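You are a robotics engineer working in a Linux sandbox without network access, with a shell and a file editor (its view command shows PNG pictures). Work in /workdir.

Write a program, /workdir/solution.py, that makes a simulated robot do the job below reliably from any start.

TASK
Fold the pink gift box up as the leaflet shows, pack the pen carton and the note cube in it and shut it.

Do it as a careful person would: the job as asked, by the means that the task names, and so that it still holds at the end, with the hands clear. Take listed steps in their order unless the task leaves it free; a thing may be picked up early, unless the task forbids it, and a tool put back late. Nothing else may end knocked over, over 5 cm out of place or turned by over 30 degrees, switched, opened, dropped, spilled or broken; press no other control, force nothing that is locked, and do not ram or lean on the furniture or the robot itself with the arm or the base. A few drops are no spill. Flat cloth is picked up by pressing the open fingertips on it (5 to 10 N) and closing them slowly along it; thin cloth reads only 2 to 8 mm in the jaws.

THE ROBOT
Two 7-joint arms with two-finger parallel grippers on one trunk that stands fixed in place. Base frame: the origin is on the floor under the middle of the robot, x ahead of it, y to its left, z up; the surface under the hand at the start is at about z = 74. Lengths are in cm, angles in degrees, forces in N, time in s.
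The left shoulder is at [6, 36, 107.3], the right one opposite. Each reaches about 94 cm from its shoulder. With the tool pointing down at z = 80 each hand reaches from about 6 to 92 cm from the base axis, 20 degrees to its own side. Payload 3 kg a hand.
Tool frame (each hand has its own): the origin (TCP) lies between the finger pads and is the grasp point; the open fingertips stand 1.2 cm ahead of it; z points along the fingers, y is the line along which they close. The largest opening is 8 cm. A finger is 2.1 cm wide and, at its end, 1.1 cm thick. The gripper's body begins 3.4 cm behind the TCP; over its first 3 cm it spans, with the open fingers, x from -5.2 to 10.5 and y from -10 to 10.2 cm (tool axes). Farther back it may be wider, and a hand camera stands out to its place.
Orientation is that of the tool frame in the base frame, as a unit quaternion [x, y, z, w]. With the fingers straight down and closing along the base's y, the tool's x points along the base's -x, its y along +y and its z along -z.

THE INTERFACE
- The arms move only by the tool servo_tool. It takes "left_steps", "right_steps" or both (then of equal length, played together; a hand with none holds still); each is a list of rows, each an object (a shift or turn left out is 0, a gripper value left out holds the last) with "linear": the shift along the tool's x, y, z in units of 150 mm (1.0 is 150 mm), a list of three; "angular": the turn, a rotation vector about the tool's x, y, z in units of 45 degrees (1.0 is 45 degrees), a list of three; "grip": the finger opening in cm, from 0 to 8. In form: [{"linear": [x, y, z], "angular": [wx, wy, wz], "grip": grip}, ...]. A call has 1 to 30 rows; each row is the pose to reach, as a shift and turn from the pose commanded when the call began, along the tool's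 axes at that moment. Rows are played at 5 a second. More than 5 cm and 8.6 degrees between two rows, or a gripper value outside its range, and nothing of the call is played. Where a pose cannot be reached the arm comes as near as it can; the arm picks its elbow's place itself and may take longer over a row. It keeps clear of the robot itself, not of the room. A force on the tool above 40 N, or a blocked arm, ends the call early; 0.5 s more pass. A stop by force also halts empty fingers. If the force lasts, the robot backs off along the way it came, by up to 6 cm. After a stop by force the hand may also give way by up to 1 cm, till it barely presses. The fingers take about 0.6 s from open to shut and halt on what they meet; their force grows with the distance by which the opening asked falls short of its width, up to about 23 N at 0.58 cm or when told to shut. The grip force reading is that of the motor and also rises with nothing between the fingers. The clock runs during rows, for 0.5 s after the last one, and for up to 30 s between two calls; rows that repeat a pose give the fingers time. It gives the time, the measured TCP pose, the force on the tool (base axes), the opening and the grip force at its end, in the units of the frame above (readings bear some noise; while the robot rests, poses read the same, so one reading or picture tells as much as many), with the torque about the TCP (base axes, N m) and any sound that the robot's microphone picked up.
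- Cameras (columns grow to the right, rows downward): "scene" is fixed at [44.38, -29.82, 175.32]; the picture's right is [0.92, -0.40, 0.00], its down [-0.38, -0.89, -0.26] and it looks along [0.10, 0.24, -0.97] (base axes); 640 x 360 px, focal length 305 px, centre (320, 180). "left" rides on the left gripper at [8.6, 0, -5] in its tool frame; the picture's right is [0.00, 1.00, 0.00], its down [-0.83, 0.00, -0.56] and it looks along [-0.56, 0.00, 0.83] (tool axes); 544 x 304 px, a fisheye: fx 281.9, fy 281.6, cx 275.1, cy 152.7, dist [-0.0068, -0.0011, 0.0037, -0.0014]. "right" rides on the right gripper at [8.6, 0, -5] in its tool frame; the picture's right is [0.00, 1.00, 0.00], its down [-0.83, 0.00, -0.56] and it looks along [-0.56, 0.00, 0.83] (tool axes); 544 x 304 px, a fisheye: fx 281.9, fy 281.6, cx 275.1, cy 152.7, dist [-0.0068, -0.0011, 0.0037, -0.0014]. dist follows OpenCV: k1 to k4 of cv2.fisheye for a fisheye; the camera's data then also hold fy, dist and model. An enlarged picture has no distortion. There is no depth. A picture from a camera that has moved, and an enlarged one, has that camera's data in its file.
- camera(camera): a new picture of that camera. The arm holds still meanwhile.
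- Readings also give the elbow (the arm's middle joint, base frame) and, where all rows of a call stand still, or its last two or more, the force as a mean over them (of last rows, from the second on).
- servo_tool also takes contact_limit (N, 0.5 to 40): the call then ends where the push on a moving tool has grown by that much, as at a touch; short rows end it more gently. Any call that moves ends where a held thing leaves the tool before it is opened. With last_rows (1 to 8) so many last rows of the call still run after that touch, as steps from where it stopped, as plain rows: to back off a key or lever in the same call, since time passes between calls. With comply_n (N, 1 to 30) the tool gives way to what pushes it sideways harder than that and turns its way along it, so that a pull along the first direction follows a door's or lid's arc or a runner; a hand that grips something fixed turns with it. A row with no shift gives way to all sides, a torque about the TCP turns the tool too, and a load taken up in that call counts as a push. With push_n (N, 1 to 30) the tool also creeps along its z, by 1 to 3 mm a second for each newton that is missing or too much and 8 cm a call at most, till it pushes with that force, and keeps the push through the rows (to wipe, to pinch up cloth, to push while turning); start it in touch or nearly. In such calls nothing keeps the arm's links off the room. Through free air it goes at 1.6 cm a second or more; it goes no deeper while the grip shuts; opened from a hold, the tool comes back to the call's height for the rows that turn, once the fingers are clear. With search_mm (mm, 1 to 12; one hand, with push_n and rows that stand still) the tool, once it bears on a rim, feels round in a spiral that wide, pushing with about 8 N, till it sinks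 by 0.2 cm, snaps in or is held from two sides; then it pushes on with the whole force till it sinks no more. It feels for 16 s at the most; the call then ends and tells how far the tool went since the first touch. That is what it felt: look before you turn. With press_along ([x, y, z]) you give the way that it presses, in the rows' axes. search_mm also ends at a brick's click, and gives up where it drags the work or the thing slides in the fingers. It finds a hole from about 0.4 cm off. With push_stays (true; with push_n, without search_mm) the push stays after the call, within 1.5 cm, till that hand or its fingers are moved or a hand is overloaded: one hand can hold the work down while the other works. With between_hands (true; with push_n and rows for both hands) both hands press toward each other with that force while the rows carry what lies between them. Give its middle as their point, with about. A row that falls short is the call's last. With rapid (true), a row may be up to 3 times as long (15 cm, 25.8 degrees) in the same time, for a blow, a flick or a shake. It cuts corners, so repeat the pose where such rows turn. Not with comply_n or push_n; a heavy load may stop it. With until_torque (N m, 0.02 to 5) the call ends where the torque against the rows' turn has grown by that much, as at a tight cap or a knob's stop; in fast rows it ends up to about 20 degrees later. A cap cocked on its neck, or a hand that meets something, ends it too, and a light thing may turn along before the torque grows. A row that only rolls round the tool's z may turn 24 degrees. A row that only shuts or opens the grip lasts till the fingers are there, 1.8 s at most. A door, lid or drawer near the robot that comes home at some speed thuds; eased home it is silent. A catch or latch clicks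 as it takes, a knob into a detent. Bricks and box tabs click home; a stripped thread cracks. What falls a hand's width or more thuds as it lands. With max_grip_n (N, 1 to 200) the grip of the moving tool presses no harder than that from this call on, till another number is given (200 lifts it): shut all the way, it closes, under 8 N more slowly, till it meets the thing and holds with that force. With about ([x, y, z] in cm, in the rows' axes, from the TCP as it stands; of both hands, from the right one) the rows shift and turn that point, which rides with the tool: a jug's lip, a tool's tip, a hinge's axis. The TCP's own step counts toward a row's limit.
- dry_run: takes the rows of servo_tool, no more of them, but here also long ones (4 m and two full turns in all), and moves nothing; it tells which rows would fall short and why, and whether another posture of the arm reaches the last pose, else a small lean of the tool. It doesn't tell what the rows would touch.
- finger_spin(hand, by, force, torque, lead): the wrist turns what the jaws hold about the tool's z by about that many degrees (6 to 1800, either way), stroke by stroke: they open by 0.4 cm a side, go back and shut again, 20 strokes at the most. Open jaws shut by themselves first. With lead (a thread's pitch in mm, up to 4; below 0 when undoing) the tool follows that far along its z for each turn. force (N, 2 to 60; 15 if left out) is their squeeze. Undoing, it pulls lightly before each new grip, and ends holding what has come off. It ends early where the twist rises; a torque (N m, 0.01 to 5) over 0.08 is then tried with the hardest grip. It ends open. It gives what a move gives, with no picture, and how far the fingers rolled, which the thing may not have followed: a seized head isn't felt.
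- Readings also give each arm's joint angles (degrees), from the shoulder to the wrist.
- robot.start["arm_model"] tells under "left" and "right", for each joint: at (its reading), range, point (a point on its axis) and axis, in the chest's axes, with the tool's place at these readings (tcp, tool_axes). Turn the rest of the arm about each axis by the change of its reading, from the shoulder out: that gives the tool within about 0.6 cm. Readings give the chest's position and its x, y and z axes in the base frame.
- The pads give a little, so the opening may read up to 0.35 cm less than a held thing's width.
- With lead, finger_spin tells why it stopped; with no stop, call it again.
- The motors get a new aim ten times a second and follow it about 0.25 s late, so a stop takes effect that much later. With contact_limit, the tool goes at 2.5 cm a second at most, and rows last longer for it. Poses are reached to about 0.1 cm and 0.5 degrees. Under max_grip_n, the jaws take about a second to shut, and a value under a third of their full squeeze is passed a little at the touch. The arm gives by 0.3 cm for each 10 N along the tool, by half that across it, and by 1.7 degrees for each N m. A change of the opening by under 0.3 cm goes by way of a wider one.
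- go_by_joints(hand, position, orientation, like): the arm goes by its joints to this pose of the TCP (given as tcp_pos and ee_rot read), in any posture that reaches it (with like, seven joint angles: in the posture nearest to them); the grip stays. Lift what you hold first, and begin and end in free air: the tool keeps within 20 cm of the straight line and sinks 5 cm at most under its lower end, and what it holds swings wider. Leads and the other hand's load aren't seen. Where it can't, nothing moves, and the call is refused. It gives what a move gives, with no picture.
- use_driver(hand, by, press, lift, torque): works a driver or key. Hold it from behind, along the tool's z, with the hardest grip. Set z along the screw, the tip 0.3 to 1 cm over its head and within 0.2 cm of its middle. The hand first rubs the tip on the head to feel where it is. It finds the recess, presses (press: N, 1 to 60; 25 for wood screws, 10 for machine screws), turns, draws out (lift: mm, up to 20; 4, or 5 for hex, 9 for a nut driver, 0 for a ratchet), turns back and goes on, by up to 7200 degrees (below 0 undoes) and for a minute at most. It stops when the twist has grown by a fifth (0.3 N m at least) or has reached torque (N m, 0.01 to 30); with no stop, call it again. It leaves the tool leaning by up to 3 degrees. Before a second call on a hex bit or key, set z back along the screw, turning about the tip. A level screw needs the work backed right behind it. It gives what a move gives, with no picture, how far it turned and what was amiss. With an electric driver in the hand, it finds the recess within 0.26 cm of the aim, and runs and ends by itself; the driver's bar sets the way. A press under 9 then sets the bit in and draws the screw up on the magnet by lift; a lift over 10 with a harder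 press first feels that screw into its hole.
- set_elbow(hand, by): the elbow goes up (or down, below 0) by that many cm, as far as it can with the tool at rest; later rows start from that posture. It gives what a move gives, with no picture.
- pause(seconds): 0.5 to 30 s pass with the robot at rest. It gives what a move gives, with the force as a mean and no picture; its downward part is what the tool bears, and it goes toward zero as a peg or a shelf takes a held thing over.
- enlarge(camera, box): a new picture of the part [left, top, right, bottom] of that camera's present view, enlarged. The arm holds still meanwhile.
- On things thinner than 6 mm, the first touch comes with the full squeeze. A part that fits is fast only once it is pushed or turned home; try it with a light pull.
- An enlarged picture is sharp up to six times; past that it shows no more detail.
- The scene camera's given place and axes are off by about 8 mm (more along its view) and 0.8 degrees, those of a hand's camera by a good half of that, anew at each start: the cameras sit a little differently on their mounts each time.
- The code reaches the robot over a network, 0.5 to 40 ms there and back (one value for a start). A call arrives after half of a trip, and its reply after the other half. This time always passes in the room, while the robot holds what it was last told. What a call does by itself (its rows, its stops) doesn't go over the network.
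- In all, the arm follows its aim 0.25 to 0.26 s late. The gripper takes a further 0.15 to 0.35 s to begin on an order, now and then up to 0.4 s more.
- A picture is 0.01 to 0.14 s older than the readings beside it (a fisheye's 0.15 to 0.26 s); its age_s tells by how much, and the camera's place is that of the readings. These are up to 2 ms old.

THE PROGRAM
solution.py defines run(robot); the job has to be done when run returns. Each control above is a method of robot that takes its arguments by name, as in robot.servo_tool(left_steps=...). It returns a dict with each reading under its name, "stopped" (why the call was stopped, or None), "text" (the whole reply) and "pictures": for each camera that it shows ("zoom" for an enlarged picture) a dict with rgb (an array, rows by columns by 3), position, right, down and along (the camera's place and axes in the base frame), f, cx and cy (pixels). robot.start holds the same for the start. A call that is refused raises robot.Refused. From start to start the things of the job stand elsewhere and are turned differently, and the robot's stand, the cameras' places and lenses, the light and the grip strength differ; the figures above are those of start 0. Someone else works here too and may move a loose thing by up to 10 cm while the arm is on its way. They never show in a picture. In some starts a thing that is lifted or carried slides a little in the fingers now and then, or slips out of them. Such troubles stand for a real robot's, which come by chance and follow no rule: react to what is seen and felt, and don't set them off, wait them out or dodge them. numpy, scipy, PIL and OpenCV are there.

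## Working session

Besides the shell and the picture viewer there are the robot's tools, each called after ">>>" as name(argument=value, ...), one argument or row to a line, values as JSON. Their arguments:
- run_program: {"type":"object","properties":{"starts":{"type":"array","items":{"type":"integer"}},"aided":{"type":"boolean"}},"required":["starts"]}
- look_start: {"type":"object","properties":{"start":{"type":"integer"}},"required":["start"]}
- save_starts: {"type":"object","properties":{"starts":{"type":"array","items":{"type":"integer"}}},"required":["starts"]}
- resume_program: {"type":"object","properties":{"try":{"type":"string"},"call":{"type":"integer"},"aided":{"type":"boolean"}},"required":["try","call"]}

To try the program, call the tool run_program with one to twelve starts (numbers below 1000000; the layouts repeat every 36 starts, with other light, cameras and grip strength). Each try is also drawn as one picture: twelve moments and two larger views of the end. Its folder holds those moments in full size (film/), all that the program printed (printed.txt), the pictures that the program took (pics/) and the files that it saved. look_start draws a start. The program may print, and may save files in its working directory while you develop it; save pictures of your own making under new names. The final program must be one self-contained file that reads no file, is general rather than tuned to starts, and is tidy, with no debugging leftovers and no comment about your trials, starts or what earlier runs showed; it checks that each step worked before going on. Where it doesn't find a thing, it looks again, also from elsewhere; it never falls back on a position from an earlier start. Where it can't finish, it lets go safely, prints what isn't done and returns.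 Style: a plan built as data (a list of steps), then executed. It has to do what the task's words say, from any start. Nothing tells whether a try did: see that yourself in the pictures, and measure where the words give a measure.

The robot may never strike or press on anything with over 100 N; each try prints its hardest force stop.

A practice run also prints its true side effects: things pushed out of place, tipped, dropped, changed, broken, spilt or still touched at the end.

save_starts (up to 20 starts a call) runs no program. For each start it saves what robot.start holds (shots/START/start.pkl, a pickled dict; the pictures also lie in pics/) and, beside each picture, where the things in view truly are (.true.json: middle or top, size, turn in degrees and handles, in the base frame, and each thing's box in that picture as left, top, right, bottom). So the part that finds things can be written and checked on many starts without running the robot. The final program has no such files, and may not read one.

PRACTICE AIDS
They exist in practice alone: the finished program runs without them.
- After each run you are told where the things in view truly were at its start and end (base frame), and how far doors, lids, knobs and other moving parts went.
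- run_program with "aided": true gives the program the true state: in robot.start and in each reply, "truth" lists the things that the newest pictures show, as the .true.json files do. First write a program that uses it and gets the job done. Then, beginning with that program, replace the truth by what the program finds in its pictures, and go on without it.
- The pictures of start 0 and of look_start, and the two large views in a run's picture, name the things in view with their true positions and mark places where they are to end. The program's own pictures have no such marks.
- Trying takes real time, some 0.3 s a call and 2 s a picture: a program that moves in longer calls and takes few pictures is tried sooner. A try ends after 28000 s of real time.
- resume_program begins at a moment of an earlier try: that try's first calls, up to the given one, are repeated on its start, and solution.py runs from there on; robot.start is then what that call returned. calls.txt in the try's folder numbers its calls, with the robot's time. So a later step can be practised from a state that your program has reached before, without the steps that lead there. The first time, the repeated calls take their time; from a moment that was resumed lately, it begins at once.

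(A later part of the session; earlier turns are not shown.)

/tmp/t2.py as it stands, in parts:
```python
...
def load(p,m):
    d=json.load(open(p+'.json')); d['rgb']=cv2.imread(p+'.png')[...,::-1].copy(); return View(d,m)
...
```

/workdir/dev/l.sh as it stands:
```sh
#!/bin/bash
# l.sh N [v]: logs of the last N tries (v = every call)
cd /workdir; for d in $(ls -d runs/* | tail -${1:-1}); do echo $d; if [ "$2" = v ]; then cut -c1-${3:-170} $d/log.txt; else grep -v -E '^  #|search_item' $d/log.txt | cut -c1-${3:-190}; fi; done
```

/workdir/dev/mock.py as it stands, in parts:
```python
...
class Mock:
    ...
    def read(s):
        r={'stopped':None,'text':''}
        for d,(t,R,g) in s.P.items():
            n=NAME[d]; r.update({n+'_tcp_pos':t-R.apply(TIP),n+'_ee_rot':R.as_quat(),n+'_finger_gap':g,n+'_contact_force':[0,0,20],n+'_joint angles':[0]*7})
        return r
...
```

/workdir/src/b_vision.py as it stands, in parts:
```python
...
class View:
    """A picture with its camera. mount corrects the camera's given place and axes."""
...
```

```bash
cd /workdir; cat src/f_close.py src/z_plan.py dev/tail.py
```

```text
# ---------------------------------------------------------------- wings and tuck flap

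def fold_wing(job, side):
    """Sweep the lid's wing round with one finger and pinch it flat, so that it springs back to just past square."""
    arms, turn = job.arms, from_side(side, 35)

    def behind(u, v, z):
        return job.at(side * (u + 0.6), v + 3.85, z, turn, 5.5)

    arms.move(side, job.at(side * 25, 4, 16, from_side(side, 60), 5.5), job.at(side * 22, 10, 13, turn))
    arms.stage(side, behind(18, 8.4, 11.5))
    arms.move(side, behind(12.3, 8.4, 11.5), speed=3)
    arms.move(side, *(behind(*spot) for spot in ((12.3, 4.6, 11.5), (11.8, 3.4, 11.5), (11, 2.4, 11.8), (9.9, 1.8, 12.4),
                                                 (8.6, 1.8, 13), (7.4, 2, 13), (6.3, 2.3, 13))), STILL, speed=0.6)
    arms.move(side, *(job.at(side * 6.9, 6.3, 13, grip=opening) for opening in (5, 4, 3, 2, 0, 0, 0, 0, 0)))
    arms.wait(1)
    layers = arms.gap(side)
    arms.move(side, *[job.at(side * 6.9, 5, 13, grip=5)] * 3, job.at(side * 16, 5, 16), speed=2)
    arms.move(side, job.at(side * 25, 0, 20, from_side(side, 60)))
    require(0.36 < layers < 0.8, "the wing has not come round")
    job.folds["wing", side] = 97


def on_lid(ajar, along):
    """v and z of a point on the lid, this far from its crease, when the lid is this many degrees from shut."""
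    c, s = cos_sin(ajar)
    return np.array([np.interp(ajar, (92, 110), (5.9, 6.45)) - along * c, 5.63 + along * s])


def lid_ajar(job):
    return 180 - job.folds["back"] - job.folds["lid"]


def on_flap(job, ajar, tilt, out=0.8, grip=None):
    """Jaws on the tuck flap, which leans to the front by tilt."""
    c, s = cos_sin(tilt)
    return job.at(-3.8, *(on_lid(ajar, LID) + out * np.array([-s, c])), along_wall(LEFT, 90 - tilt, 10), grip)


def fold_flap(job):
    """Keep the tuck flap upright and lay the lid back under it. The lid stays leaning back, clear for packing."""
    arms = job.arms
    arms.stage(LEFT, job.at(-22, 4, 28, upright(-1, 0), 5), job.at(-8, 6.5, 28), on_flap(job, 93, 0, out=6.5))
    arms.move(LEFT, on_flap(job, 93, 0), speed=2)
    require(0.12 < arms.grip(LEFT, 0) < 0.5, "the tuck flap is not in the fingers")
    arms.move(LEFT, *(on_flap(job, ajar, np.interp(ajar, (116, 170), (0, 17))) for ajar in sweep(93, 170, 6)), *[STILL] * 5)
    arms.move(LEFT, *(on_flap(job, ajar, 16) for ajar in sweep(162, 128, 7)))
    arms.grip(LEFT, 4)
    arms.move(LEFT, on_flap(job, 128, 16, out=8), job.at(-24, 6, 24, upright(-1, 0), 8), speed=3)
    job.folds.update(back=84, lid=-31, flap=52)
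    measure(job, [LEFT], lid=8, flap=10)
    require(job.folds["flap"] > 35 and lid_ajar(job) > 118, "tuck flap and lid are not bent as they should be")


# ---------------------------------------------------------------- packing

Berth = namedtuple("Berth", "v turn roll lean release opening")
BERTHS = {PEN: Berth(-2.25, upright(-1, 0), 90, 0, 3.9, 4.7), CUBE: Berth(2.85, FACING, 0, 12, 2.0, 6.5)}
OFF_MIDDLE = 1.0


def in_fingers(job, item, lean):
    """The middle of the carried item, from the hand's own picture; None if it is gone or hangs askew."""
    if not holding(job, item):
        return None
    view, (tip, turn, _) = job.look(item.hand), job.arms.pose(item.hand)
    faces = [face * (1, 1, -1) + (0, 0, item.size[2] - GRASP_DEPTH) for face in block_faces(item.size, item.colour_from)]

    def faces_of(values, eye=None):
        return [tip + (turn * about("y", lean + values[3])).apply(face + values[:3]) for face in faces]

    def overlap(values):
        covered, seen = view.cover(faces_of(values)) > 0, view.colours[item.colour]
        return (covered & seen).sum() - (covered & (view.colours["wood"] | view.colours["pink"])).sum()

    guesses = [np.array([slid - OFF_MIDDLE, 0, 0, tilt]) for slid in sweep(-2.5, 2.5, 0.25) 
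               for tilt in ((0, -6, 6, 12) if item is PEN else (0,))]
    values, share = fit_outline([view], faces_of, max(guesses, key=overlap), (0.5, 0.2, 0.3, 5 if item is PEN else 1), item.colour)
    log("    in_fingers", values, share)  #DEV
    return np.vstack(faces_of(values)).mean(0) if share > 0.3 and abs(values[3]) < 15 else None


def lower_into_box(job, item, lean):
    """Carry the held item in from the front and let it down over its berth. Tells whether it is still well held."""
    arms, side, berth = job.arms, item.hand, BERTHS[item]
    turn = berth.turn * about("y", -lean)
    along = berth.turn.apply([1, 0, 0])[:2]
    spot = (0, berth.v) + OFF_MIDDLE * along
    if not arms.move(side, job.at(side * 25, -8, 4.5, turn), job.at(side * 21, -8, 8), job.at(0, -8, 8), job.at(*spot, 8), speed=3.5):
        return False
    arms.stage(side)
    measure(job, [-side])
    for height in (8, berth.release):
        arms.move(side, job.at(*spot, height), STILL, speed=0.8, contact_limit=6)
        middle = in_fingers(job, item, lean)
        if middle is None:
            return False
        spot = spot + along * (along @ ((0, berth.v) - job.box.local(middle)[:2]))
        spot[1] = min(spot[1], 2.5)
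        arms.move(side, job.at(*spot, job.box.local(arms.aim[side].tip)[2]), STILL, speed=0.5, contact_limit=6)
    return True


def packed(job, item):
    """Look down into the box with the item's hand: does the item lie on its berth?"""
    view = job.look(item.hand)
    job.box = fit_box(job.box, job.folds, {"lid": 3}, [view])[0]
    place, share = fit_item(item, Place(*job.box.point((0, BERTHS[item].v, 0))[:2], job.box.yaw), [view], CARD)
    u, v, _ = job.box.local((place.x, place.y, 0))
    top = view.cover([place.point(block_faces(item.size)[1])]) > 0
    return view.colours[item.colour][top].mean() > 0.2 and abs(u) < 9 - item.size[0] / 2 and abs(v) < 6 - item.size[1] / 2


def pack(job, item):
    arms, side, berth = job.arms, item.hand, BERTHS[item]
    for _ in range(4):
        lean = pick_up(job, item, berth.roll, berth.lean, OFF_MIDDLE)
        arrived = lower_into_box(job, item, lean)
        arms.grip(side, berth.opening)
        arms.move(side, arms.shifted(side, (0, 0, 5)), speed=1.5)
        u, v, _ = job.box.local(arms.aim[side].tip)
        if not arrived:
            arms.move(side, job.at(u, min(v, -2), 24))
        arms.stage(side, job.at(0, -2.5 * (item is PEN), 14, berth.turn, 8))
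        inside = packed(job, item)
        arms.move(side, job.at(0, -9, 16), job.at(side * 27, -9, 22))
        stand_by(job, side)
        if inside:
            return
        job.items[item] = find_item(job, item, job.look_with_both() + [job.look("scene")])
        u, v, _ = job.box.local((*job.items[item][:2], 0))
        require(abs(u) > 12 or abs(v) > 8, f"the {item.name} has come to lie badly in the box")
    raise Failed(f"the {item.name} keeps slipping from the fingers")


# ---------------------------------------------------------------- shutting the lid

def behind_lid(job, ajar, gap=0.0):
    """Shut fingertips that push the lid from behind: on its far edge at first, then nearer its crease."""
    (c, s), (lean_c, lean_s) = cos_sin(ajar), cos_sin(15)
    face = on_lid(ajar, np.interp(ajar, (47, 55, 72, 80), (6, 7, 11, LID))) + (CARD / 2 + gap) * np.array([s, c])
    tip = face + 1.05 * np.clip((ajar - 15) / 4, -1, 1) * np.array([lean_c, -lean_s])
    tip -= np.interp(ajar, (67, 80), (0, 0.9)) * np.array([lean_s, lean_c])
    way = job.at(0, *tip, upright(0, 1) * about("y", -15), 0)
    return way._replace(turn=reaching(LEFT, job.box.point((0, tip[0] + 3.5, 0))) * way.turn)


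def at_front(job, v, z):
    return job.at(0, v, z, from_front(35), 4)


def bring_lid_down(job):
    """With the right hand as a stop on the front wall, push the lid till it is two thirds shut."""
    arms, ajar = job.arms, lid_ajar(job) + 3
    start = behind_lid(job, ajar, gap=1.5)
    arms.together({LEFT: [job.at(-24, 8, 27, upright(-1, 1), 0), job.at(-12, 17, 27, upright(0, 1)),
                          start._replace(tip=np.append(start.tip[:2], TABLE + 25))],
                   RIGHT: [job.at(22, -14, 18, upright(1, 0), 4), job.at(10, -16, 14, upright(0.3, 1)), at_front(job, -13, 9)]})
    arms.settle({LEFT: [start], RIGHT: [at_front(job, -8, 6.4)]}, speed=3)
    arms.move(RIGHT, at_front(job, -6.2, 5.7))
    arms.move(LEFT, *(behind_lid(job, angle) for angle in sweep(ajar, 35, 4)), STILL)
    arms.move(RIGHT, at_front(job, -7.5, 6.1), at_front(job, -12, 6.5), at_front(job, -12, 13), STILL, speed=2)
    job.folds.update(back=91, lid=48)
    measure(job, [RIGHT], lid=3, flap=5)


def tuck_flap_in(job):
    """Bend the flap under from the front, lower it with the lid behind the front wall, and press the lid home."""
    arms = job.arms
    arms.move(RIGHT, *(at_front(job, *spot) for spot in ((-8.6, 12.6), (-7.6, 11.2), (-6.6, 10.2), (-5.8, 9.6), (-5.3, 9.3))),
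              STILL, speed=0.5)
    ajar = sweep(35, 15, 2)
    arms.together({LEFT: [behind_lid(job, angle) for angle in ajar],
                   RIGHT: [at_front(job, np.interp(angle, (15, 35), (-5.95, -5.3)), 6.2 + (angle - 15) * 0.157) for angle in ajar]})
    arms.move(RIGHT, at_front(job, -9, 6.2), at_front(job, -9, 4), speed=1)
    arms.move(LEFT, job.at(0, -0.3, 5.4), speed=0.25, contact_limit=16)
    arms.move(RIGHT, at_front(job, -6.6, 4), STILL, STILL, speed=0.4, contact_limit=5)
    arms.together({LEFT: [arms.shifted(LEFT, (0, 0, 1)), arms.shifted(LEFT, (0, 0, 20))],
                   RIGHT: [at_front(job, -9, 4.5), at_front(job, -15, 11)]}, speed=2)
    arms.together({LEFT: [job.at(-16, 4, 27, upright(-1, 1))], RIGHT: [job.at(12, -16, 16, upright(0.5, 1))]})


def shut_lid(job):
    for _ in range(3):
        bring_lid_down(job)
        tuck_flap_in(job)
        stand_by(job, LEFT, RIGHT)
        job.arms.wait(3)
        views = job.look_with_both()
        fits = [fit_box(job.box, {**job.folds, "back": 90, "lid": lid, "flap": flap}, {"lid": 8}, views)
                for lid, flap in ((90, 88), (75, 92), (55, 65), (35, 62))]
        job.box, job.folds, share = max(fits, key=lambda fit: fit[2])
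        require(share > 0.3, "the box is not where and as it should be")
        if lid_ajar(job) < 6:
            return
        require(lid_ajar(job) > 28, "the lid stays ajar")
    raise Failed("the tuck flap does not go in")


# ---------------------------------------------------------------- the plan

PLAN = [
    ("look over the table", survey),
    ("set the pen carton aside", set_aside, PEN),
    ("set the note cube aside", set_aside, CUBE),
    ("slide the flat box to the table's edge", slide_to_edge),
    ("lift the front wall", break_front_crease),
    ("carry the box onto the table", carry_blank_in),
    ("bend the back crease", break_back_crease),
    ("stand the front wall up", set_front_wall),
    ("stand the back wall up", set_back_wall),
    ("hold the box with the right hand", hold_box, RIGHT, 7, 12, 2.4),
    ("fold the left ears in", fold_ears, LEFT),
    ("raise the left side", raise_side, LEFT, 73),
    ("fold the left inner wall over", fold_inner_wall, LEFT, 73),
    ("hold the back wall upright", steady_lid, RIGHT),
    ("lock the left side", lock_side, LEFT),
    ("let go of the back wall", leave_lid, RIGHT),
    ("look at the box", measure_afresh),
    ("hold the box with the left hand", hold_box, LEFT, 7, 12, 2.4),
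    ("fold the right ears in", fold_ears, RIGHT),
    ("press the right ears home", press_ears_home, RIGHT),
    ("raise the right side", raise_side, RIGHT, 85),
    ("fold the right inner wall over", fold_inner_wall, RIGHT, 85),
    ("lock the right side", lock_side, RIGHT),
    ("fold the right wing", fold_wing, RIGHT),
    ("let go of the box", release_box),
    ("hold the box with the right hand", hold_box, RIGHT, 1.6, 7, 3.2),
    ("fold the left wing", fold_wing, LEFT),
    ("fold the tuck flap", fold_flap),
    ("let go of the box", release_box),
    ("pack the pen carton", pack, PEN),
    ("pack the note cube", pack, CUBE),
    ("shut the lid", shut_lid),
]


def run(robot):
    job = Job(robot)
    for number, (title, step, *details) in enumerate(PLAN):
        try:
            step(job, *details)
        except (Failed, robot.Refused) as trouble:
            print(f"Could not {title}: {trouble}.")
            print("Not done:", "; ".join(entry[0] for entry in PLAN[number:]))
            return
    print("The box is folded, packed and shut.")

# ======== DEV TAIL
import pickle,traceback,time as _t
np.set_printoptions(precision=2,suppress=True,linewidth=220,formatter={'float_kind':lambda x:'%g'%(round(x,2)+0)})
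def log(*a): print(*a,file=open('log.txt','a'))
class Spy:
    def __init__(s,r,n0=0): s.r=r; s.start=r.start; s.Refused=r.Refused; s.n=n0; s.T={}; s.seen=[]; s.job=None; s.note(r.start); s.verbose=True; s.t=0
    def note(s,r):
        t=r.get('truth')
        if t:
            if isinstance(t,dict): t=t.get('things',[])
            s.seen=[]
            for x in t:
                n=x['name'].replace('pink gift box ','').replace('pink gift box','box'); s.T[n]=x; s.seen.append(n)
    def __getattr__(s,name):
        f=getattr(s.r,name)
        def call(**k):
            r=f(**k); s.n+=1; s.note(r); s.t=r.get('time_s',s.t)
            if name in('servo_tool','go_by_joints','set_elbow'):
                msg=[l[:150] for l in r['text'].split('\n') if not l.startswith(('time_s','left_','right_','chest','left joints','right joints','stops so far'))]
                msg=['TOUCH' if 'as much as was asked' in m else m for m in msg]
                B=s.job.box or ROOM; o=[]
                for h in ('left','right'):
                    if h+'_steps' in k or k.get('hand')==h:
                        R=Rotation.from_quat(r[h+'_ee_rot']); F=about('z',-B.yaw).apply(r[h+'_contact_force'])
                        q=B.local(np.array(r[h+'_tcp_pos'])+R.apply(TIP)); o.append(f"{h[0]}({q[0]:.1f},{q[1]:.1f},{q[2]:.{2 if abs(q[2])<.7 else 1}f})"+(f" F{F.round()}" if np.linalg.norm(F)>2.5 else '')+f" g{r[h+'_finger_gap']}"+(f" J{np.round(r[h+'_joint angles']).astype(int)}" if msg and msg!=['TOUCH'] else ''))
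                    elif np.linalg.norm(r[h+'_contact_force'])>4: o.append(f"[{h[0]}F{about('z',-B.yaw).apply(r[h+'_contact_force']).round()}]")
                log('!' if msg and msg!=['TOUCH'] else ' ',f'#{s.n}',*o,*msg,s.angles())
            return r
        return call
    def angles(s,full=False):
        A={''.join(w[0] for w in n.split()):round(s.T[n]['now']) for n in sorted(s.seen) if 'now' in s.T[n]}
        old=s.__dict__.setdefault('old',{}); d={k:v for k,v in A.items() if abs(v-old.get(k,0))>(-1 if full and v else 1)}; old.update(d)
        b=s.T.get('box'); bb=b and (b['centre'][0],b['centre'][1],b['yaw'],b['tilt']); out=''
        if bb and (full or np.abs(np.subtract(bb,s.__dict__.get('ob',(0,0,0,0)))).max()>.25): s.ob=bb; out='box%s '%(bb,)
        return out+' '.join(f'{k}={v}' for k,v in d.items())
def _wrap(name,show):
    f=globals()[name]
    def g(*a,**k):
        r=f(*a,**k); log('   ',name,show(a,r)); return r
    globals()[name]=g
def _err(p,n,per=360):
    t=SPY.T.get(n)
    return np.array(p).round(1) if not t else f"{np.array(p).round(1)} err {np.array([p.x-t['centre'][0],p.y-t['centre'][1],wrapped(p.yaw-t['yaw'],per)]).round(1)}"
_wrap('fit_box',lambda a,r:f"{_err(r[0],'box')} share {r[2]:.2f} { {k:round(r[1][k]) for k in a[2]} }")
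_wrap('calibrate',lambda a,r:f"{_err(r[0],'box')} share {r[1]:.2f} {a[2][LEFT]} {a[2][RIGHT]}")
_wrap('fit_item',lambda a,r:f"{_err(r[0],a[0].name,a[0].period)} share {r[1]:.2f}")
_wrap('search_item',lambda a,r:f"{a[0].name} {_err(r[1],a[0].name,a[0].period)} score {r[0]:.2f}")
def dev(robot,first=0,last=None,state=None,n0=0,plan=None,peek=True):
    global SPY
    SPY=Spy(robot,n0); job=SPY.job=Job(SPY)
    if state:
        import base64,zlib
        S=pickle.loads(zlib.decompress(base64.b64decode(state)))
        for k in ('box','edge_place','flat_place','work_place'): S[k]=Place(*S[k])
        S['items']={it:Place(*S['items'][it.name]) for it in ITEMS}
        job.arms.aim={s:Way(p,Rotation.from_quat(q)) for s,(p,q) in S.pop('aim').items()}
        S['anchor']=S['anchor'] and Anchor(job,*S['anchor']); job.__dict__.update(S)
    for number,(title,step,*d) in list(enumerate(plan or PLAN))[first:last]:
        if job.table is not None:
            S={k:v for k,v in job.__dict__.items() if k not in('robot','arms')}
            for k in ('box','edge_place','flat_place','work_place'): S[k]=tuple(S[k])
            S['items']={it.name:tuple(p) for it,p in job.items.items()}; S['aim']={s:(w.tip,w.turn.as_quat()) for s,w in job.arms.aim.items()}
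            S['anchor']=job.anchor and (job.anchor.side,job.anchor.u,job.anchor.lean,job.anchor.out)
            pickle.dump(S,open(f'state_{number}_{SPY.n}.pkl','wb'))
        n=SPY.n
        if peek and number>4: SPY.camera(camera='scene')
        log(f'== {number} {title} after call {n} t={SPY.t}',SPY.angles(True))
        try: step(job,*d)
        except Exception as e:
            log('FAILED',number,title,repr(e),traceback.format_exc()[-700:] if not isinstance(e,Failed) else ''); print('FAILED',title,e); break
        if step is survey: log('   places',np.array([job.edge_place,job.flat_place,job.work_place])[:,:2].round(1).tolist())
    else:
        if peek: SPY.camera(camera='scene')
        log('== END',SPY.n,SPY.t,SPY.angles(True))
    return job
```

>>> resume_program(
  try="069_start30",
  call=308,
  aided=true,
)

```text
start 30: the program ran to its end; ended at 649 s after 41 calls; force stops 0; side effects: none; picture: runs/070_start30/film.png
truly, at the start (base frame, cm): pink gift box middle [39.9, 9.7, 74.1], turned -99.0 degrees; pen carton middle [51.0, 39.9, 74.8], turned 87.0 degrees; pink gift box inside top [40.3, 9.6, 74.3], turned -99.0 degrees; note cube middle [50.2, -28.3, 75.2], turned -79.0 degrees; pink gift box left inner wall middle [42.7, 28.2, 74.1], turned to 0.0 degrees (shut 90.0, open 0.0); pink gift box left wall top middle [42.2, 25.2, 74.1], turned to 0.0 degrees (shut 90.0, open 0.0); pink gift box right lid wing middle [55.4, -3.5, 74.1], turned to 0.0 degrees (shut 90.0, open 0.0); pink gift box left back ear middle [50.1, 20.4, 74.1], turned to 0.0 degrees (shut 90.0, open 0.0); pink gift box left outer wall middle [41.8, 22.2, 74.1], turned to -0.0 degrees (shut 90.0, open 0.0); pink gift box right back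 ear middle [46.5, -3.5, 74.1], turned to 0.0 degrees (shut 90.0, open 0.0); pink gift box left lid wing middle [58.6, 17.7, 74.1], turned to 0.0 degrees (shut 90.0, open 0.0); pink gift box left front ear middle [33.3, 22.9, 74.1], turned to -0.0 degrees (shut 90.0, open 0.0); pink gift box right inner wall middle [37.1, -8.8, 74.1], turned to 0.0 degrees (shut 90.0, open 0.0); pink gift box right wall top middle [37.6, -5.8, 74.1], turned to 0.0 degrees (shut 90.0, open 0.0); pink gift box right outer wall middle [38.0, -2.8, 74.1], turned to -0.0 degrees (shut 90.0, open 0.0); pink gift box lid middle [56.9, 7.1, 74.1], turned to -0.0 degrees (shut 90.0, open 0.0)
truly, at the end (base frame, cm): pink gift box middle [47.1, 5.6, 74.1], turned -91.0 degrees; pen carton middle [43.6, 6.0, 75.1], turned -91.0 degrees; pink gift box right wall top middle [47.0, -3.9, 79.7], turned to 81.6 degrees (shut 90.0, open 0.0); pink gift box left wall top middle [47.3, 15.2, 79.7], turned to 80.6 degrees (shut 90.0, open 0.0); pink gift box right lid wing middle [46.7, -2.8, 78.3], turned to 98.3 degrees (shut 90.0, open 0.0); pink gift box right outer wall middle [47.0, -4.2, 76.9], turned to 89.6 degrees (shut 90.0, open 0.0); pink gift box left lid wing middle [46.9, 14.1, 78.3], turned to 96.9 degrees (shut 90.0, open 0.0); pink gift box right inner wall middle [47.0, -3.5, 77.0], turned to 97.6 degrees (shut 90.0, open 0.0); pink gift box left outer wall middle [47.3, 15.5, 76.9], turned to 89.6 degrees (shut 90.0, open 0.0); pink gift box left inner wall middle [47.3, 14.8, 77.1], turned to 98.6 degrees (shut 90.0, open 0.0); pink gift box lid middle [47.2, 5.6, 80.3], turned to 82.4 degrees (shut 90.0, open 0.0); pink gift box tuck flap middle [41.5, 5.7, 78.5], turned to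 96.4 degrees (shut 90.0, open 0.0); header sign middle [48.5, -47.5, 78.8], turned 0.0 degrees; pink gift box front wall middle [41.2, 5.7, 76.9], turned to 89.7 degrees (shut 90.0, open 0.0); sign holder middle [48.5, -47.5, 75.0], turned -90.0 degrees; pink gift box back wall middle [53.0, 5.6, 76.9], turned to 91.4 degrees (shut 90.0, open 0.0)
truly, parts that move: pink gift box left inner wall turns from 90 (shut) to 0 (open) degrees: 0 at the start, 0 to 98.6 on the way, 98.6 at the end; pink gift box left wall top turns from 90 (shut) to 0 (open) degrees: 0 at the start, 0 to 80.6 on the way, 80.6 at the end; pink gift box right lid wing turns from 90 (shut) to 0 (open) degrees: 0 at the start, 0 to 98.4 on the way, 98.3 at the end; pink gift box left back ear turns from 90 (shut) to 0 (open) degrees: 0 at the start, 0 to 89.5 on the way, 89.5 at the end; pink gift box left outer wall turns from 90 (shut) to 0 (open) degrees: -0 at the start, -0 to 89.6 on the way, 89.6 at the end; pink gift box right back ear turns from 90 (shut) to 0 (open) degrees: 0 at the start, 0 to 89.8 on the way, 89.8 at the end; pink gift box left lid wing turns from 90 (shut) to 0 (open) degrees: 0 at the start, 0 to 96.9 on the way, 96.9 at the end; pink gift box left front ear turns from 90 (shut) to 0 (open) degrees: -0 at the start, -0 to 89.5 on the way, 89.5 at the end
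FAILED shut the lid the lid stays ajar
```

```bash
cd /workdir; dev/l.sh 1 v 260; ls runs/070_start30/pics | tail -20
```

```text
runs/070_start30
== 30 pack the note cube after call 308 t=0 box(48.6, 6.1, -90.0, 0) lbe=90 lfe=90 liw=98 llw=97 low=90 lwt=81 rbe=90 rfe=90 riw=98 rlw=98 row=90 rwt=82
  #310 r(39.0,-1.0,12.7) g7.99 
    search_item note cube [50.5 -32.5 0] err [0.2 0.6 0] score 0.73
    fit_item [49.8 -33 -0.3] err [-0.5 0.1 -0.3] share 0.43
  #312 r(39.1,0.1,4.5) g7.99 
  #313 r(39.1,0.1,1.4) g7.99 
  #314 r(39.1,0.1,1.4) g5.0 
  #315 r(39.1,0.1,4.5) g5.0 
  #316 r(-0.1,2.0,8.1) g5.0 bw=84 fw=88 l=-32
  #317 r(-0.0,2.1,8.0) g5.0 
    fit_box [48.7 6.2 -90] err [0.1 0.1 0] share 0.80 {}
  #319 r(0.0,1.8,8.0) g5.0 
    in_fingers [-1.32 0.09 0.14 12.73] 0.7105263157894737
  #321 r(0.0,1.5,8.1) g5.0 
  #322 r(0.1,1.4,2.1) g5.0 
    in_fingers [-6.78 0.33 -0.12 -0.06] 0.8
  #324 r(0.1,-3.9,2.1) g5.0 box(45.2, 6.0, -90.0, 0) 
  #325 r(0.1,-3.9,2.1) g6.47 
  #326 r(0.1,-4.0,6.9) g6.47 
  #327 r(0.0,-0.2,14.1) g7.99 tf=48
    fit_box [47.5 6.2 -89.3] err [2.3 0.2 0.7] share 0.24 {'lid': -73}
    fit_item [49.8 6.2 -89.7] err [3.6 0.2 0.3] share 0.34
  #329 r(27.0,-8.8,22.0) g7.99 
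  #330 r(27.0,-4.7,23.9) g7.99 
  #331 r(26.9,-4.7,23.9) g7.99 
== 31 shut the lid after call 331 t=604.3 box(45.2, 6.0, -90.0, 0) lbe=90 lfe=90 liw=98 llw=97 low=90 lwt=81 rbe=90 rfe=90 riw=98 rlw=98 row=90 rwt=82
  #333 l(-0.3,16.0,25.0) g0.0 r(-0.1,-13.0,9.1) g3.98 
  #334 l(0.1,16.3,11.9) g0.0 r(-0.2,-8.2,6.5) g3.98 
  #335 r(-0.1,-6.3,6.0) F[0 -4 11] g3.97 box(47.1, 5.9, -91.0, 0) 
  #336 l(-0.2,2.0,9.2) F[-2 3 5] g0.0 [rF[-2 -4 9]] bw=90 l=51
  #337 r(0.2,-11.7,12.9) g4.01 
    fit_box [47.1 5.8 -90.7] err [0 -0.1 0.3] share 0.90 {'lid': 51, 'flap': 47}
  #339 [lF[0 4 5]] r(0.0,-5.3,9.1) F[-1 -6 1] g4.01 l=49 tf=101
  #340 l(-0.1,0.3,7.8) F[0 6 5] g0.0 r(0.1,-6.1,6.2) F[0 -7 2] g4.01 box(46.7, 5.6, -91.0, 0) l=69 tf=110
  #341 r(0.1,-8.8,3.9) g4.01 l=71 tf=102
  #342 l(-0.1,-0.3,6.5) F[-1 -1 4] g0.0 TOUCH l=82 tf=96
  #343 r(0.1,-6.6,3.9) g4.01 TOUCH box(47.1, 5.6, -91.0, 0) fw=90
  #344 l(-0.1,0.0,26.6) g0.0 r(0.2,-15.1,10.9) g4.01 
  #345 l(-15.9,4.2,27.2) g0.0 r(11.9,-16.0,16.1) g4.01 
  #346 l(-26.9,-4.8,24.3) g8.02 r(27.0,-5.0,23.9) g7.97 
    fit_box [47.2 5.7 -90.8] err [0.1 0.1 0.2] share 0.93 {'lid': 127}
    fit_box [47.2 5.7 -90.8] err [0.1 0.1 0.2] share 0.97 {'lid': 83}
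    fit_box [47.2 5.7 -90.7] err [0.1 0.1 0.3] share 0.79 {'lid': 83}
    fit_box [47.2 5.7 -90.9] err [0.1 0.1 0.1] share 0.85 {'lid': 39}
FAILED 31 shut the lid Failed('the lid stays ajar') 
361_scene.json
361_scene.png
363_right.json
363_right.png
370_left.json
370_left.png
372_right.json
372_right.png
375_right.json
375_right.png
380_right.json
380_right.png
385_scene.json
385_scene.png
391_right.json
391_right.png
402_left.json
402_left.png
403_right.json
403_right.png
```

View /workdir/runs/070_start30/film.png

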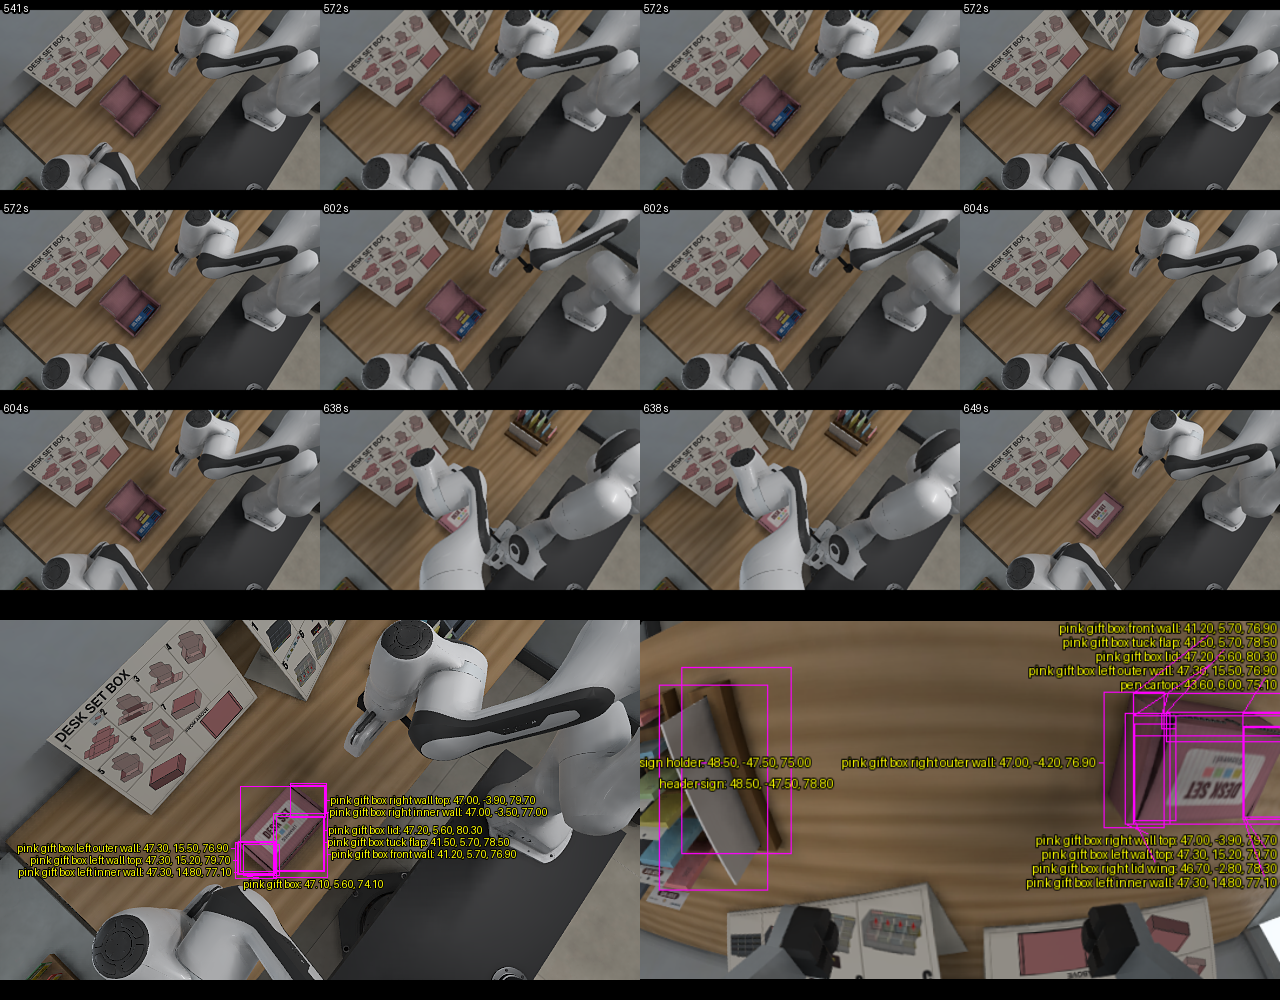

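```bash
cd /workdir; python3 -c "
from PIL import Image
ims=[Image.open(f'runs/070_start30/pics/{n}_right.png') for n in (363,372,375,380)]
W=Image.new('RGB',(1088*3//2,608*3//2))
for i,im in enumerate(ims): W.paste(im.resize((816,456),Image.LANCZOS),((i%2)*816,(i//2)*456))
W.save('/tmp/v.png')"; cat dev/show.py; cat /tmp/t2.py
```

```text
import sys,glob,cv2,numpy as np,os
run=sorted(glob.glob('/workdir/runs/*'),key=os.path.getmtime)[-1]
args=sys.argv[1:]
pat=args[0] if args else '*'
cols=int(args[1]) if len(args)>1 else 3
sc=float(args[2]) if len(args)>2 else 1
f=[x for x in sorted(glob.glob(run+'/pics/*.png')) if not os.path.basename(x).startswith('000') and any(q=='*' or q in os.path.basename(x) for q in pat.split(','))]
ims=[]
for x in f:
    im=cv2.resize(cv2.imread(x),(int(544*sc),int(304*sc)),interpolation=cv2.INTER_CUBIC if sc>1 else cv2.INTER_AREA)
    cv2.putText(im,os.path.basename(x)[:-4],(3,14),0,.5,(0,255,255),1); ims.append(im)
import re
print(run); print(re.sub(r"'[lr](be|fe|iw|ow|wt)': [0-9.]+,? ?" if 'x' in args else '^$','',open(run+'/log.txt').read())[-7000:] if 'q' not in args else '')
if ims:
    while len(ims)%cols: ims.append(ims[0]*0)
    cv2.imwrite('/tmp/m.png',np.vstack([np.hstack(ims[i:i+cols]) for i in range(0,len(ims),cols)]))
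import glob,pickle,json
for f in sorted(glob.glob('/workdir/src/*.py')): exec(open(f).read())
np.set_printoptions(precision=2,suppress=True)
def load(p,m):
    d=json.load(open(p+'.json')); d['rgb']=cv2.imread(p+'.png')[...,::-1].copy(); return View(d,m)
M=pickle.load(open(glob.glob('runs/069*/state_29*')[0],'rb'))['mounts']
for n,t,l in (('069_start30/pics/361_right',(50.3,-33.1,0),0),('069_start30/pics/378_right',(52.1,6.2,0),.3)):
    v=load('runs/'+n,M[1])
    for d in ((.5,.5,5),(-.5,.3,-4),(0,0,0)):
        p,s=fit_item(CUBE,Place(*np.add(t,d)),[v],l); print(np.subtract(p,t),round(s,2))
```

View /tmp/v.png

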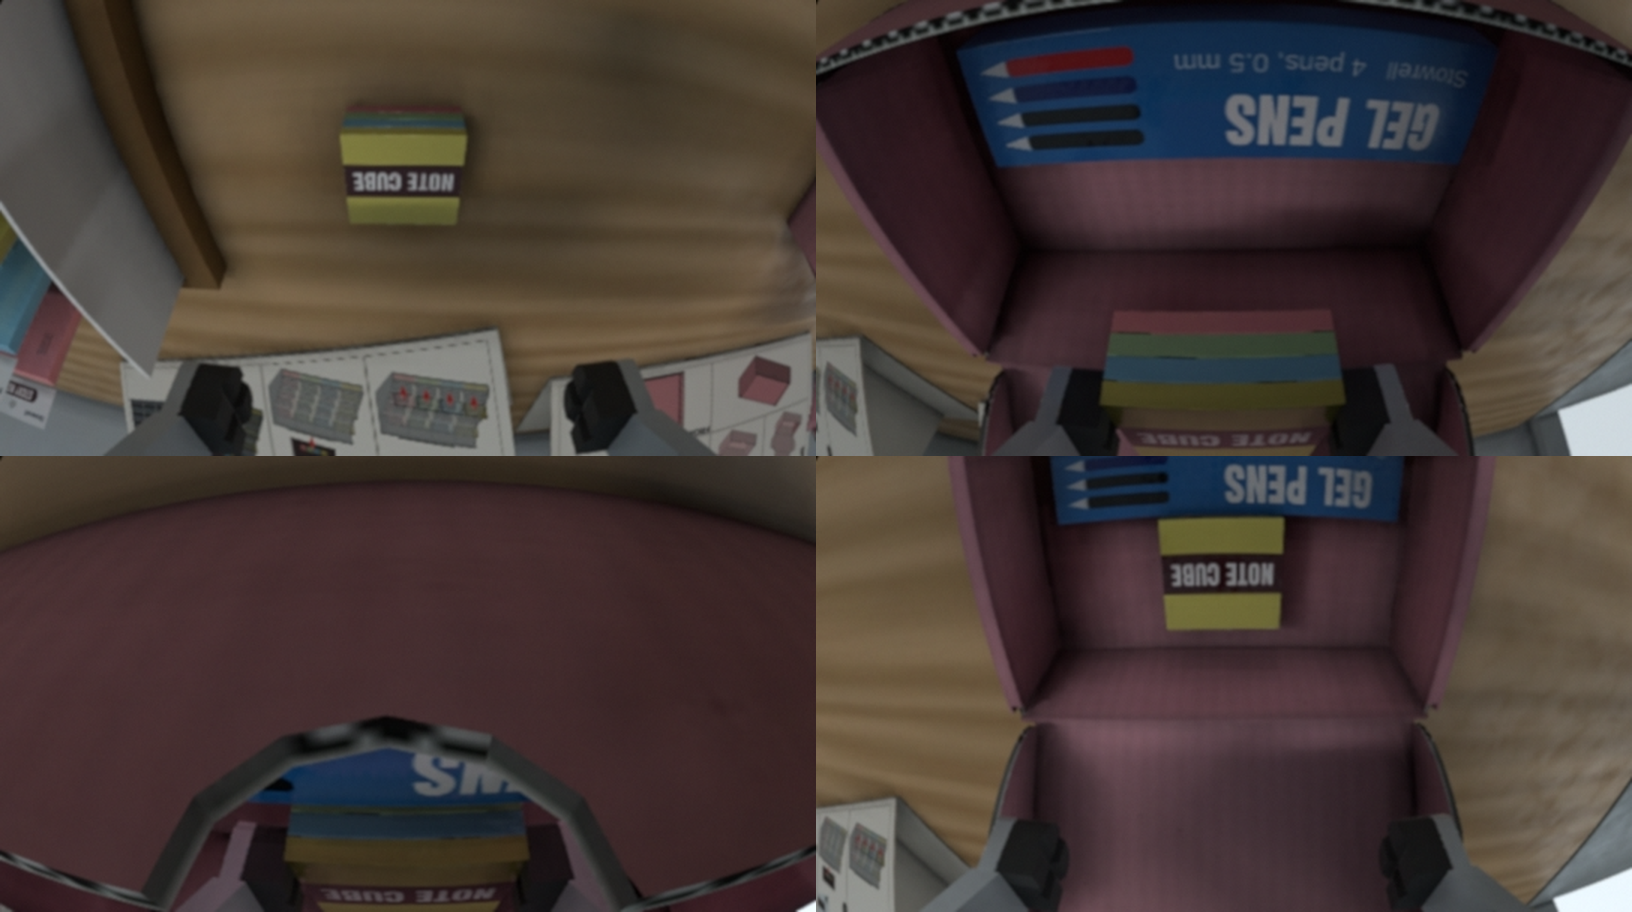

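```bash
cd /workdir; ls runs | tail -25; nproc
```

```text
052_start8
053_start0
053_start26
053_start4
054_start0
054_start26
054_start30
055_start26
055_start30
056_start26
057_start30
058_start26
058_start30
059_start30
060_start30
061_start30
062_start30
063_start30
064_start30
065_start30
066_start30
067_start30
068_start30
069_start30
070_start30
2
```

```bash
cd /workdir; ls runs/070_start30 runs/070_start30/pics | head -30; grep -h -B1 "fit_item" runs/05[3-9]*/log.txt runs/06*/log.txt | grep -A1 cube | head -40; ls shots | head -50; ls shots/0 shots/0/pics
```

```text
runs/070_start30:
calls.txt
film
film.png
log.txt
pics
printed.txt
solution.py
state_30_308.pkl
state_31_331.pkl

runs/070_start30/pics:
361_scene.json
361_scene.png
363_right.json
363_right.png
370_left.json
370_left.png
372_right.json
372_right.png
375_right.json
375_right.png
380_right.json
380_right.png
385_scene.json
385_scene.png
391_right.json
391_right.png
402_left.json
402_left.png
    search_item note cube [ 59.  -22.5  36. ] err [ 0.   0.1 -3. ] score 0.75
    fit_item [ 59.1 -22.4  38.6] err [ 0.1  0.2 -0.4] share 0.70
--
    search_item note cube [ 66.5 -29.    0. ] err [0.2 0.3 0. ] score 0.79
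    fit_item [ 66.5 -29.1   0.4] err [0.2 0.2 0.4] share 0.72
--
    search_item note cube [ 51. -26.  54.] err [ 0.3  0.1 -2. ] score 0.72
    fit_item [ 50.7 -26.   55. ] err [ 0.   0.1 -1. ] share 0.61
--
    search_item note cube [ 49.5 -43.5   0. ] err [ 0.3  0.2 -1. ] score 0.79
    fit_item [ 49.  -43.6   0.4] err [-0.2  0.1 -0.6] share 0.59
--
    search_item note cube [ 59.  -22.5  36. ] err [ 0.   0.1 -3. ] score 0.74
    fit_item [ 59.1 -22.4  38.6] err [ 0.1  0.2 -0.4] share 0.71
--
    search_item note cube [ 66.5 -29.    0. ] err [0.4 0.4 0. ] score 0.79
    fit_item [ 66.3 -29.3   0.1] err [0.2 0.1 0.1] share 0.74
--
    search_item note cube [ 59.  -22.5  36. ] err [ 0.   0.1 -3. ] score 0.73
    fit_item [ 59.1 -22.4  38.4] err [ 0.1  0.2 -0.6] share 0.72
--
    search_item note cube [ 65. -29.   0.] err [-0.2  0.4 -1. ] score 0.77
    fit_item [ 65.4 -29.4   0.2] err [ 0.2  0.  -0.8] share 0.71
--
    search_item note cube [ 50.5 -28.   12. ] err [0.3 0.3 1. ] score 0.75
    fit_item [ 50.3 -28.1  11.7] err [0.1 0.2 0.7] share 0.61
--
    search_item note cube [ 50.5 -32.5   0. ] err [0.2 0.5 0. ] score 0.74
    fit_item [ 50.4 -32.9   0.4] err [0.1 0.1 0.4] share 0.60
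--
    search_item note cube [ 59.  -22.5  36. ] err [ 0.   0.1 -3. ] score 0.74
    fit_item [ 59.1 -22.5  38.3] err [ 0.1  0.1 -0.7] share 0.71
--
    search_item note cube [ 65.  -29.5   0. ] err [-0.1  0.3  0. ] score 0.76
    fit_item [ 65.4 -29.8  -0.3] err [ 0.3 -0.  -0.3] share 0.73
--
    search_item note cube [ 50.5 -28.   12. ] err [0.3 0.3 1. ] score 0.75
    fit_item [ 50.3 -28.1  11.6] err [0.1 0.2 0.6] share 0.62
--
    search_item note cube [ 50.  -32.5   0. ] err [-0.2  0.5  0. ] score 0.71
0
1
10
11
12
13
14
15
16
17
18
19
2
20
21
22
23
24
25
26
27
28
29
3
30
31
32
33
34
35
4
5
6
7
8
9
shots/0:
pics
start.pkl

shots/0/pics:
000_left.json
000_left.png
000_left.true.json
000_right.json
000_right.png
000_right.true.json
000_scene.json
000_scene.png
000_scene.true.json
```

```bash
cd /workdir; cat > /tmp/t3.py <<'E'
import glob,pickle,json
for f in sorted(glob.glob('/workdir/src/*.py')): exec(open(f).read())
np.set_printoptions(precision=2,suppress=True)
tiles=[]
for s in range(36):
    for cam in ('right','left'):
        t=json.load(open(f'shots/{s}/pics/000_{cam}.true.json')); t=t if isinstance(t,list) else t.get('things',t)
        c=[x for x in t if x['name']=='note cube']
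        if not c: continue
        b=c[0].get('box') or c[0].get('bbox')
        d=json.load(open(f'shots/{s}/pics/000_{cam}.json')); d['rgb']=cv2.imread(f'shots/{s}/pics/000_{cam}.png')[...,::-1].copy(); v=View(d,np.zeros(6))
        l,tp,r,bt=map(int,b)
        if r-l<25 or bt-tp<25: continue
        blue=(v.tints['pink']-v.tints['yellow'])/2+v.tints['blue']; red=-v.tints['blue']
        blue=v.tints['pink']-red
        m=v.colours['yellow'][tp:bt,l:r]; R=red[tp:bt,l:r][m]; B=blue[tp:bt,l:r][m]
        if m.sum()<50: continue
        print(s,cam,m.sum(),np.percentile(R,(5,50,95)),np.percentile(B,(5,50,95)))
        a=cv2.resize(d['rgb'][max(0,tp-4):bt+4,max(0,l-4):r+4,::-1],(120,120)); mm=cv2.resize(v.colours['yellow'][max(0,tp-4):bt+4,max(0,l-4):r+4].astype(np.uint8)*255,(120,120))
        tiles.append(np.vstack([a,cv2.cvtColor(mm,cv2.COLOR_GRAY2BGR)]))
while len(tiles)%10: tiles.append(tiles[0]*0)
cv2.imwrite('/tmp/v.png',np.vstack([np.hstack(tiles[i:i+10]) for i in range(0,len(tiles),10)]))
E
python3 /tmp/t3.py
```

```text
0 right 849 [-0.16 -0.15 -0.09] [-0.37 -0.31 -0.13]
3 right 1083 [-0.16 -0.14 -0.1 ] [-0.41 -0.34 -0.15]Traceback (most recent call last):
  File "/tmp/t3.py", line 12, in <module>
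    l,tp,r,bt=map(int,b)
              ~~~^^^^^^^
TypeError: 'NoneType' object is not iterable
```

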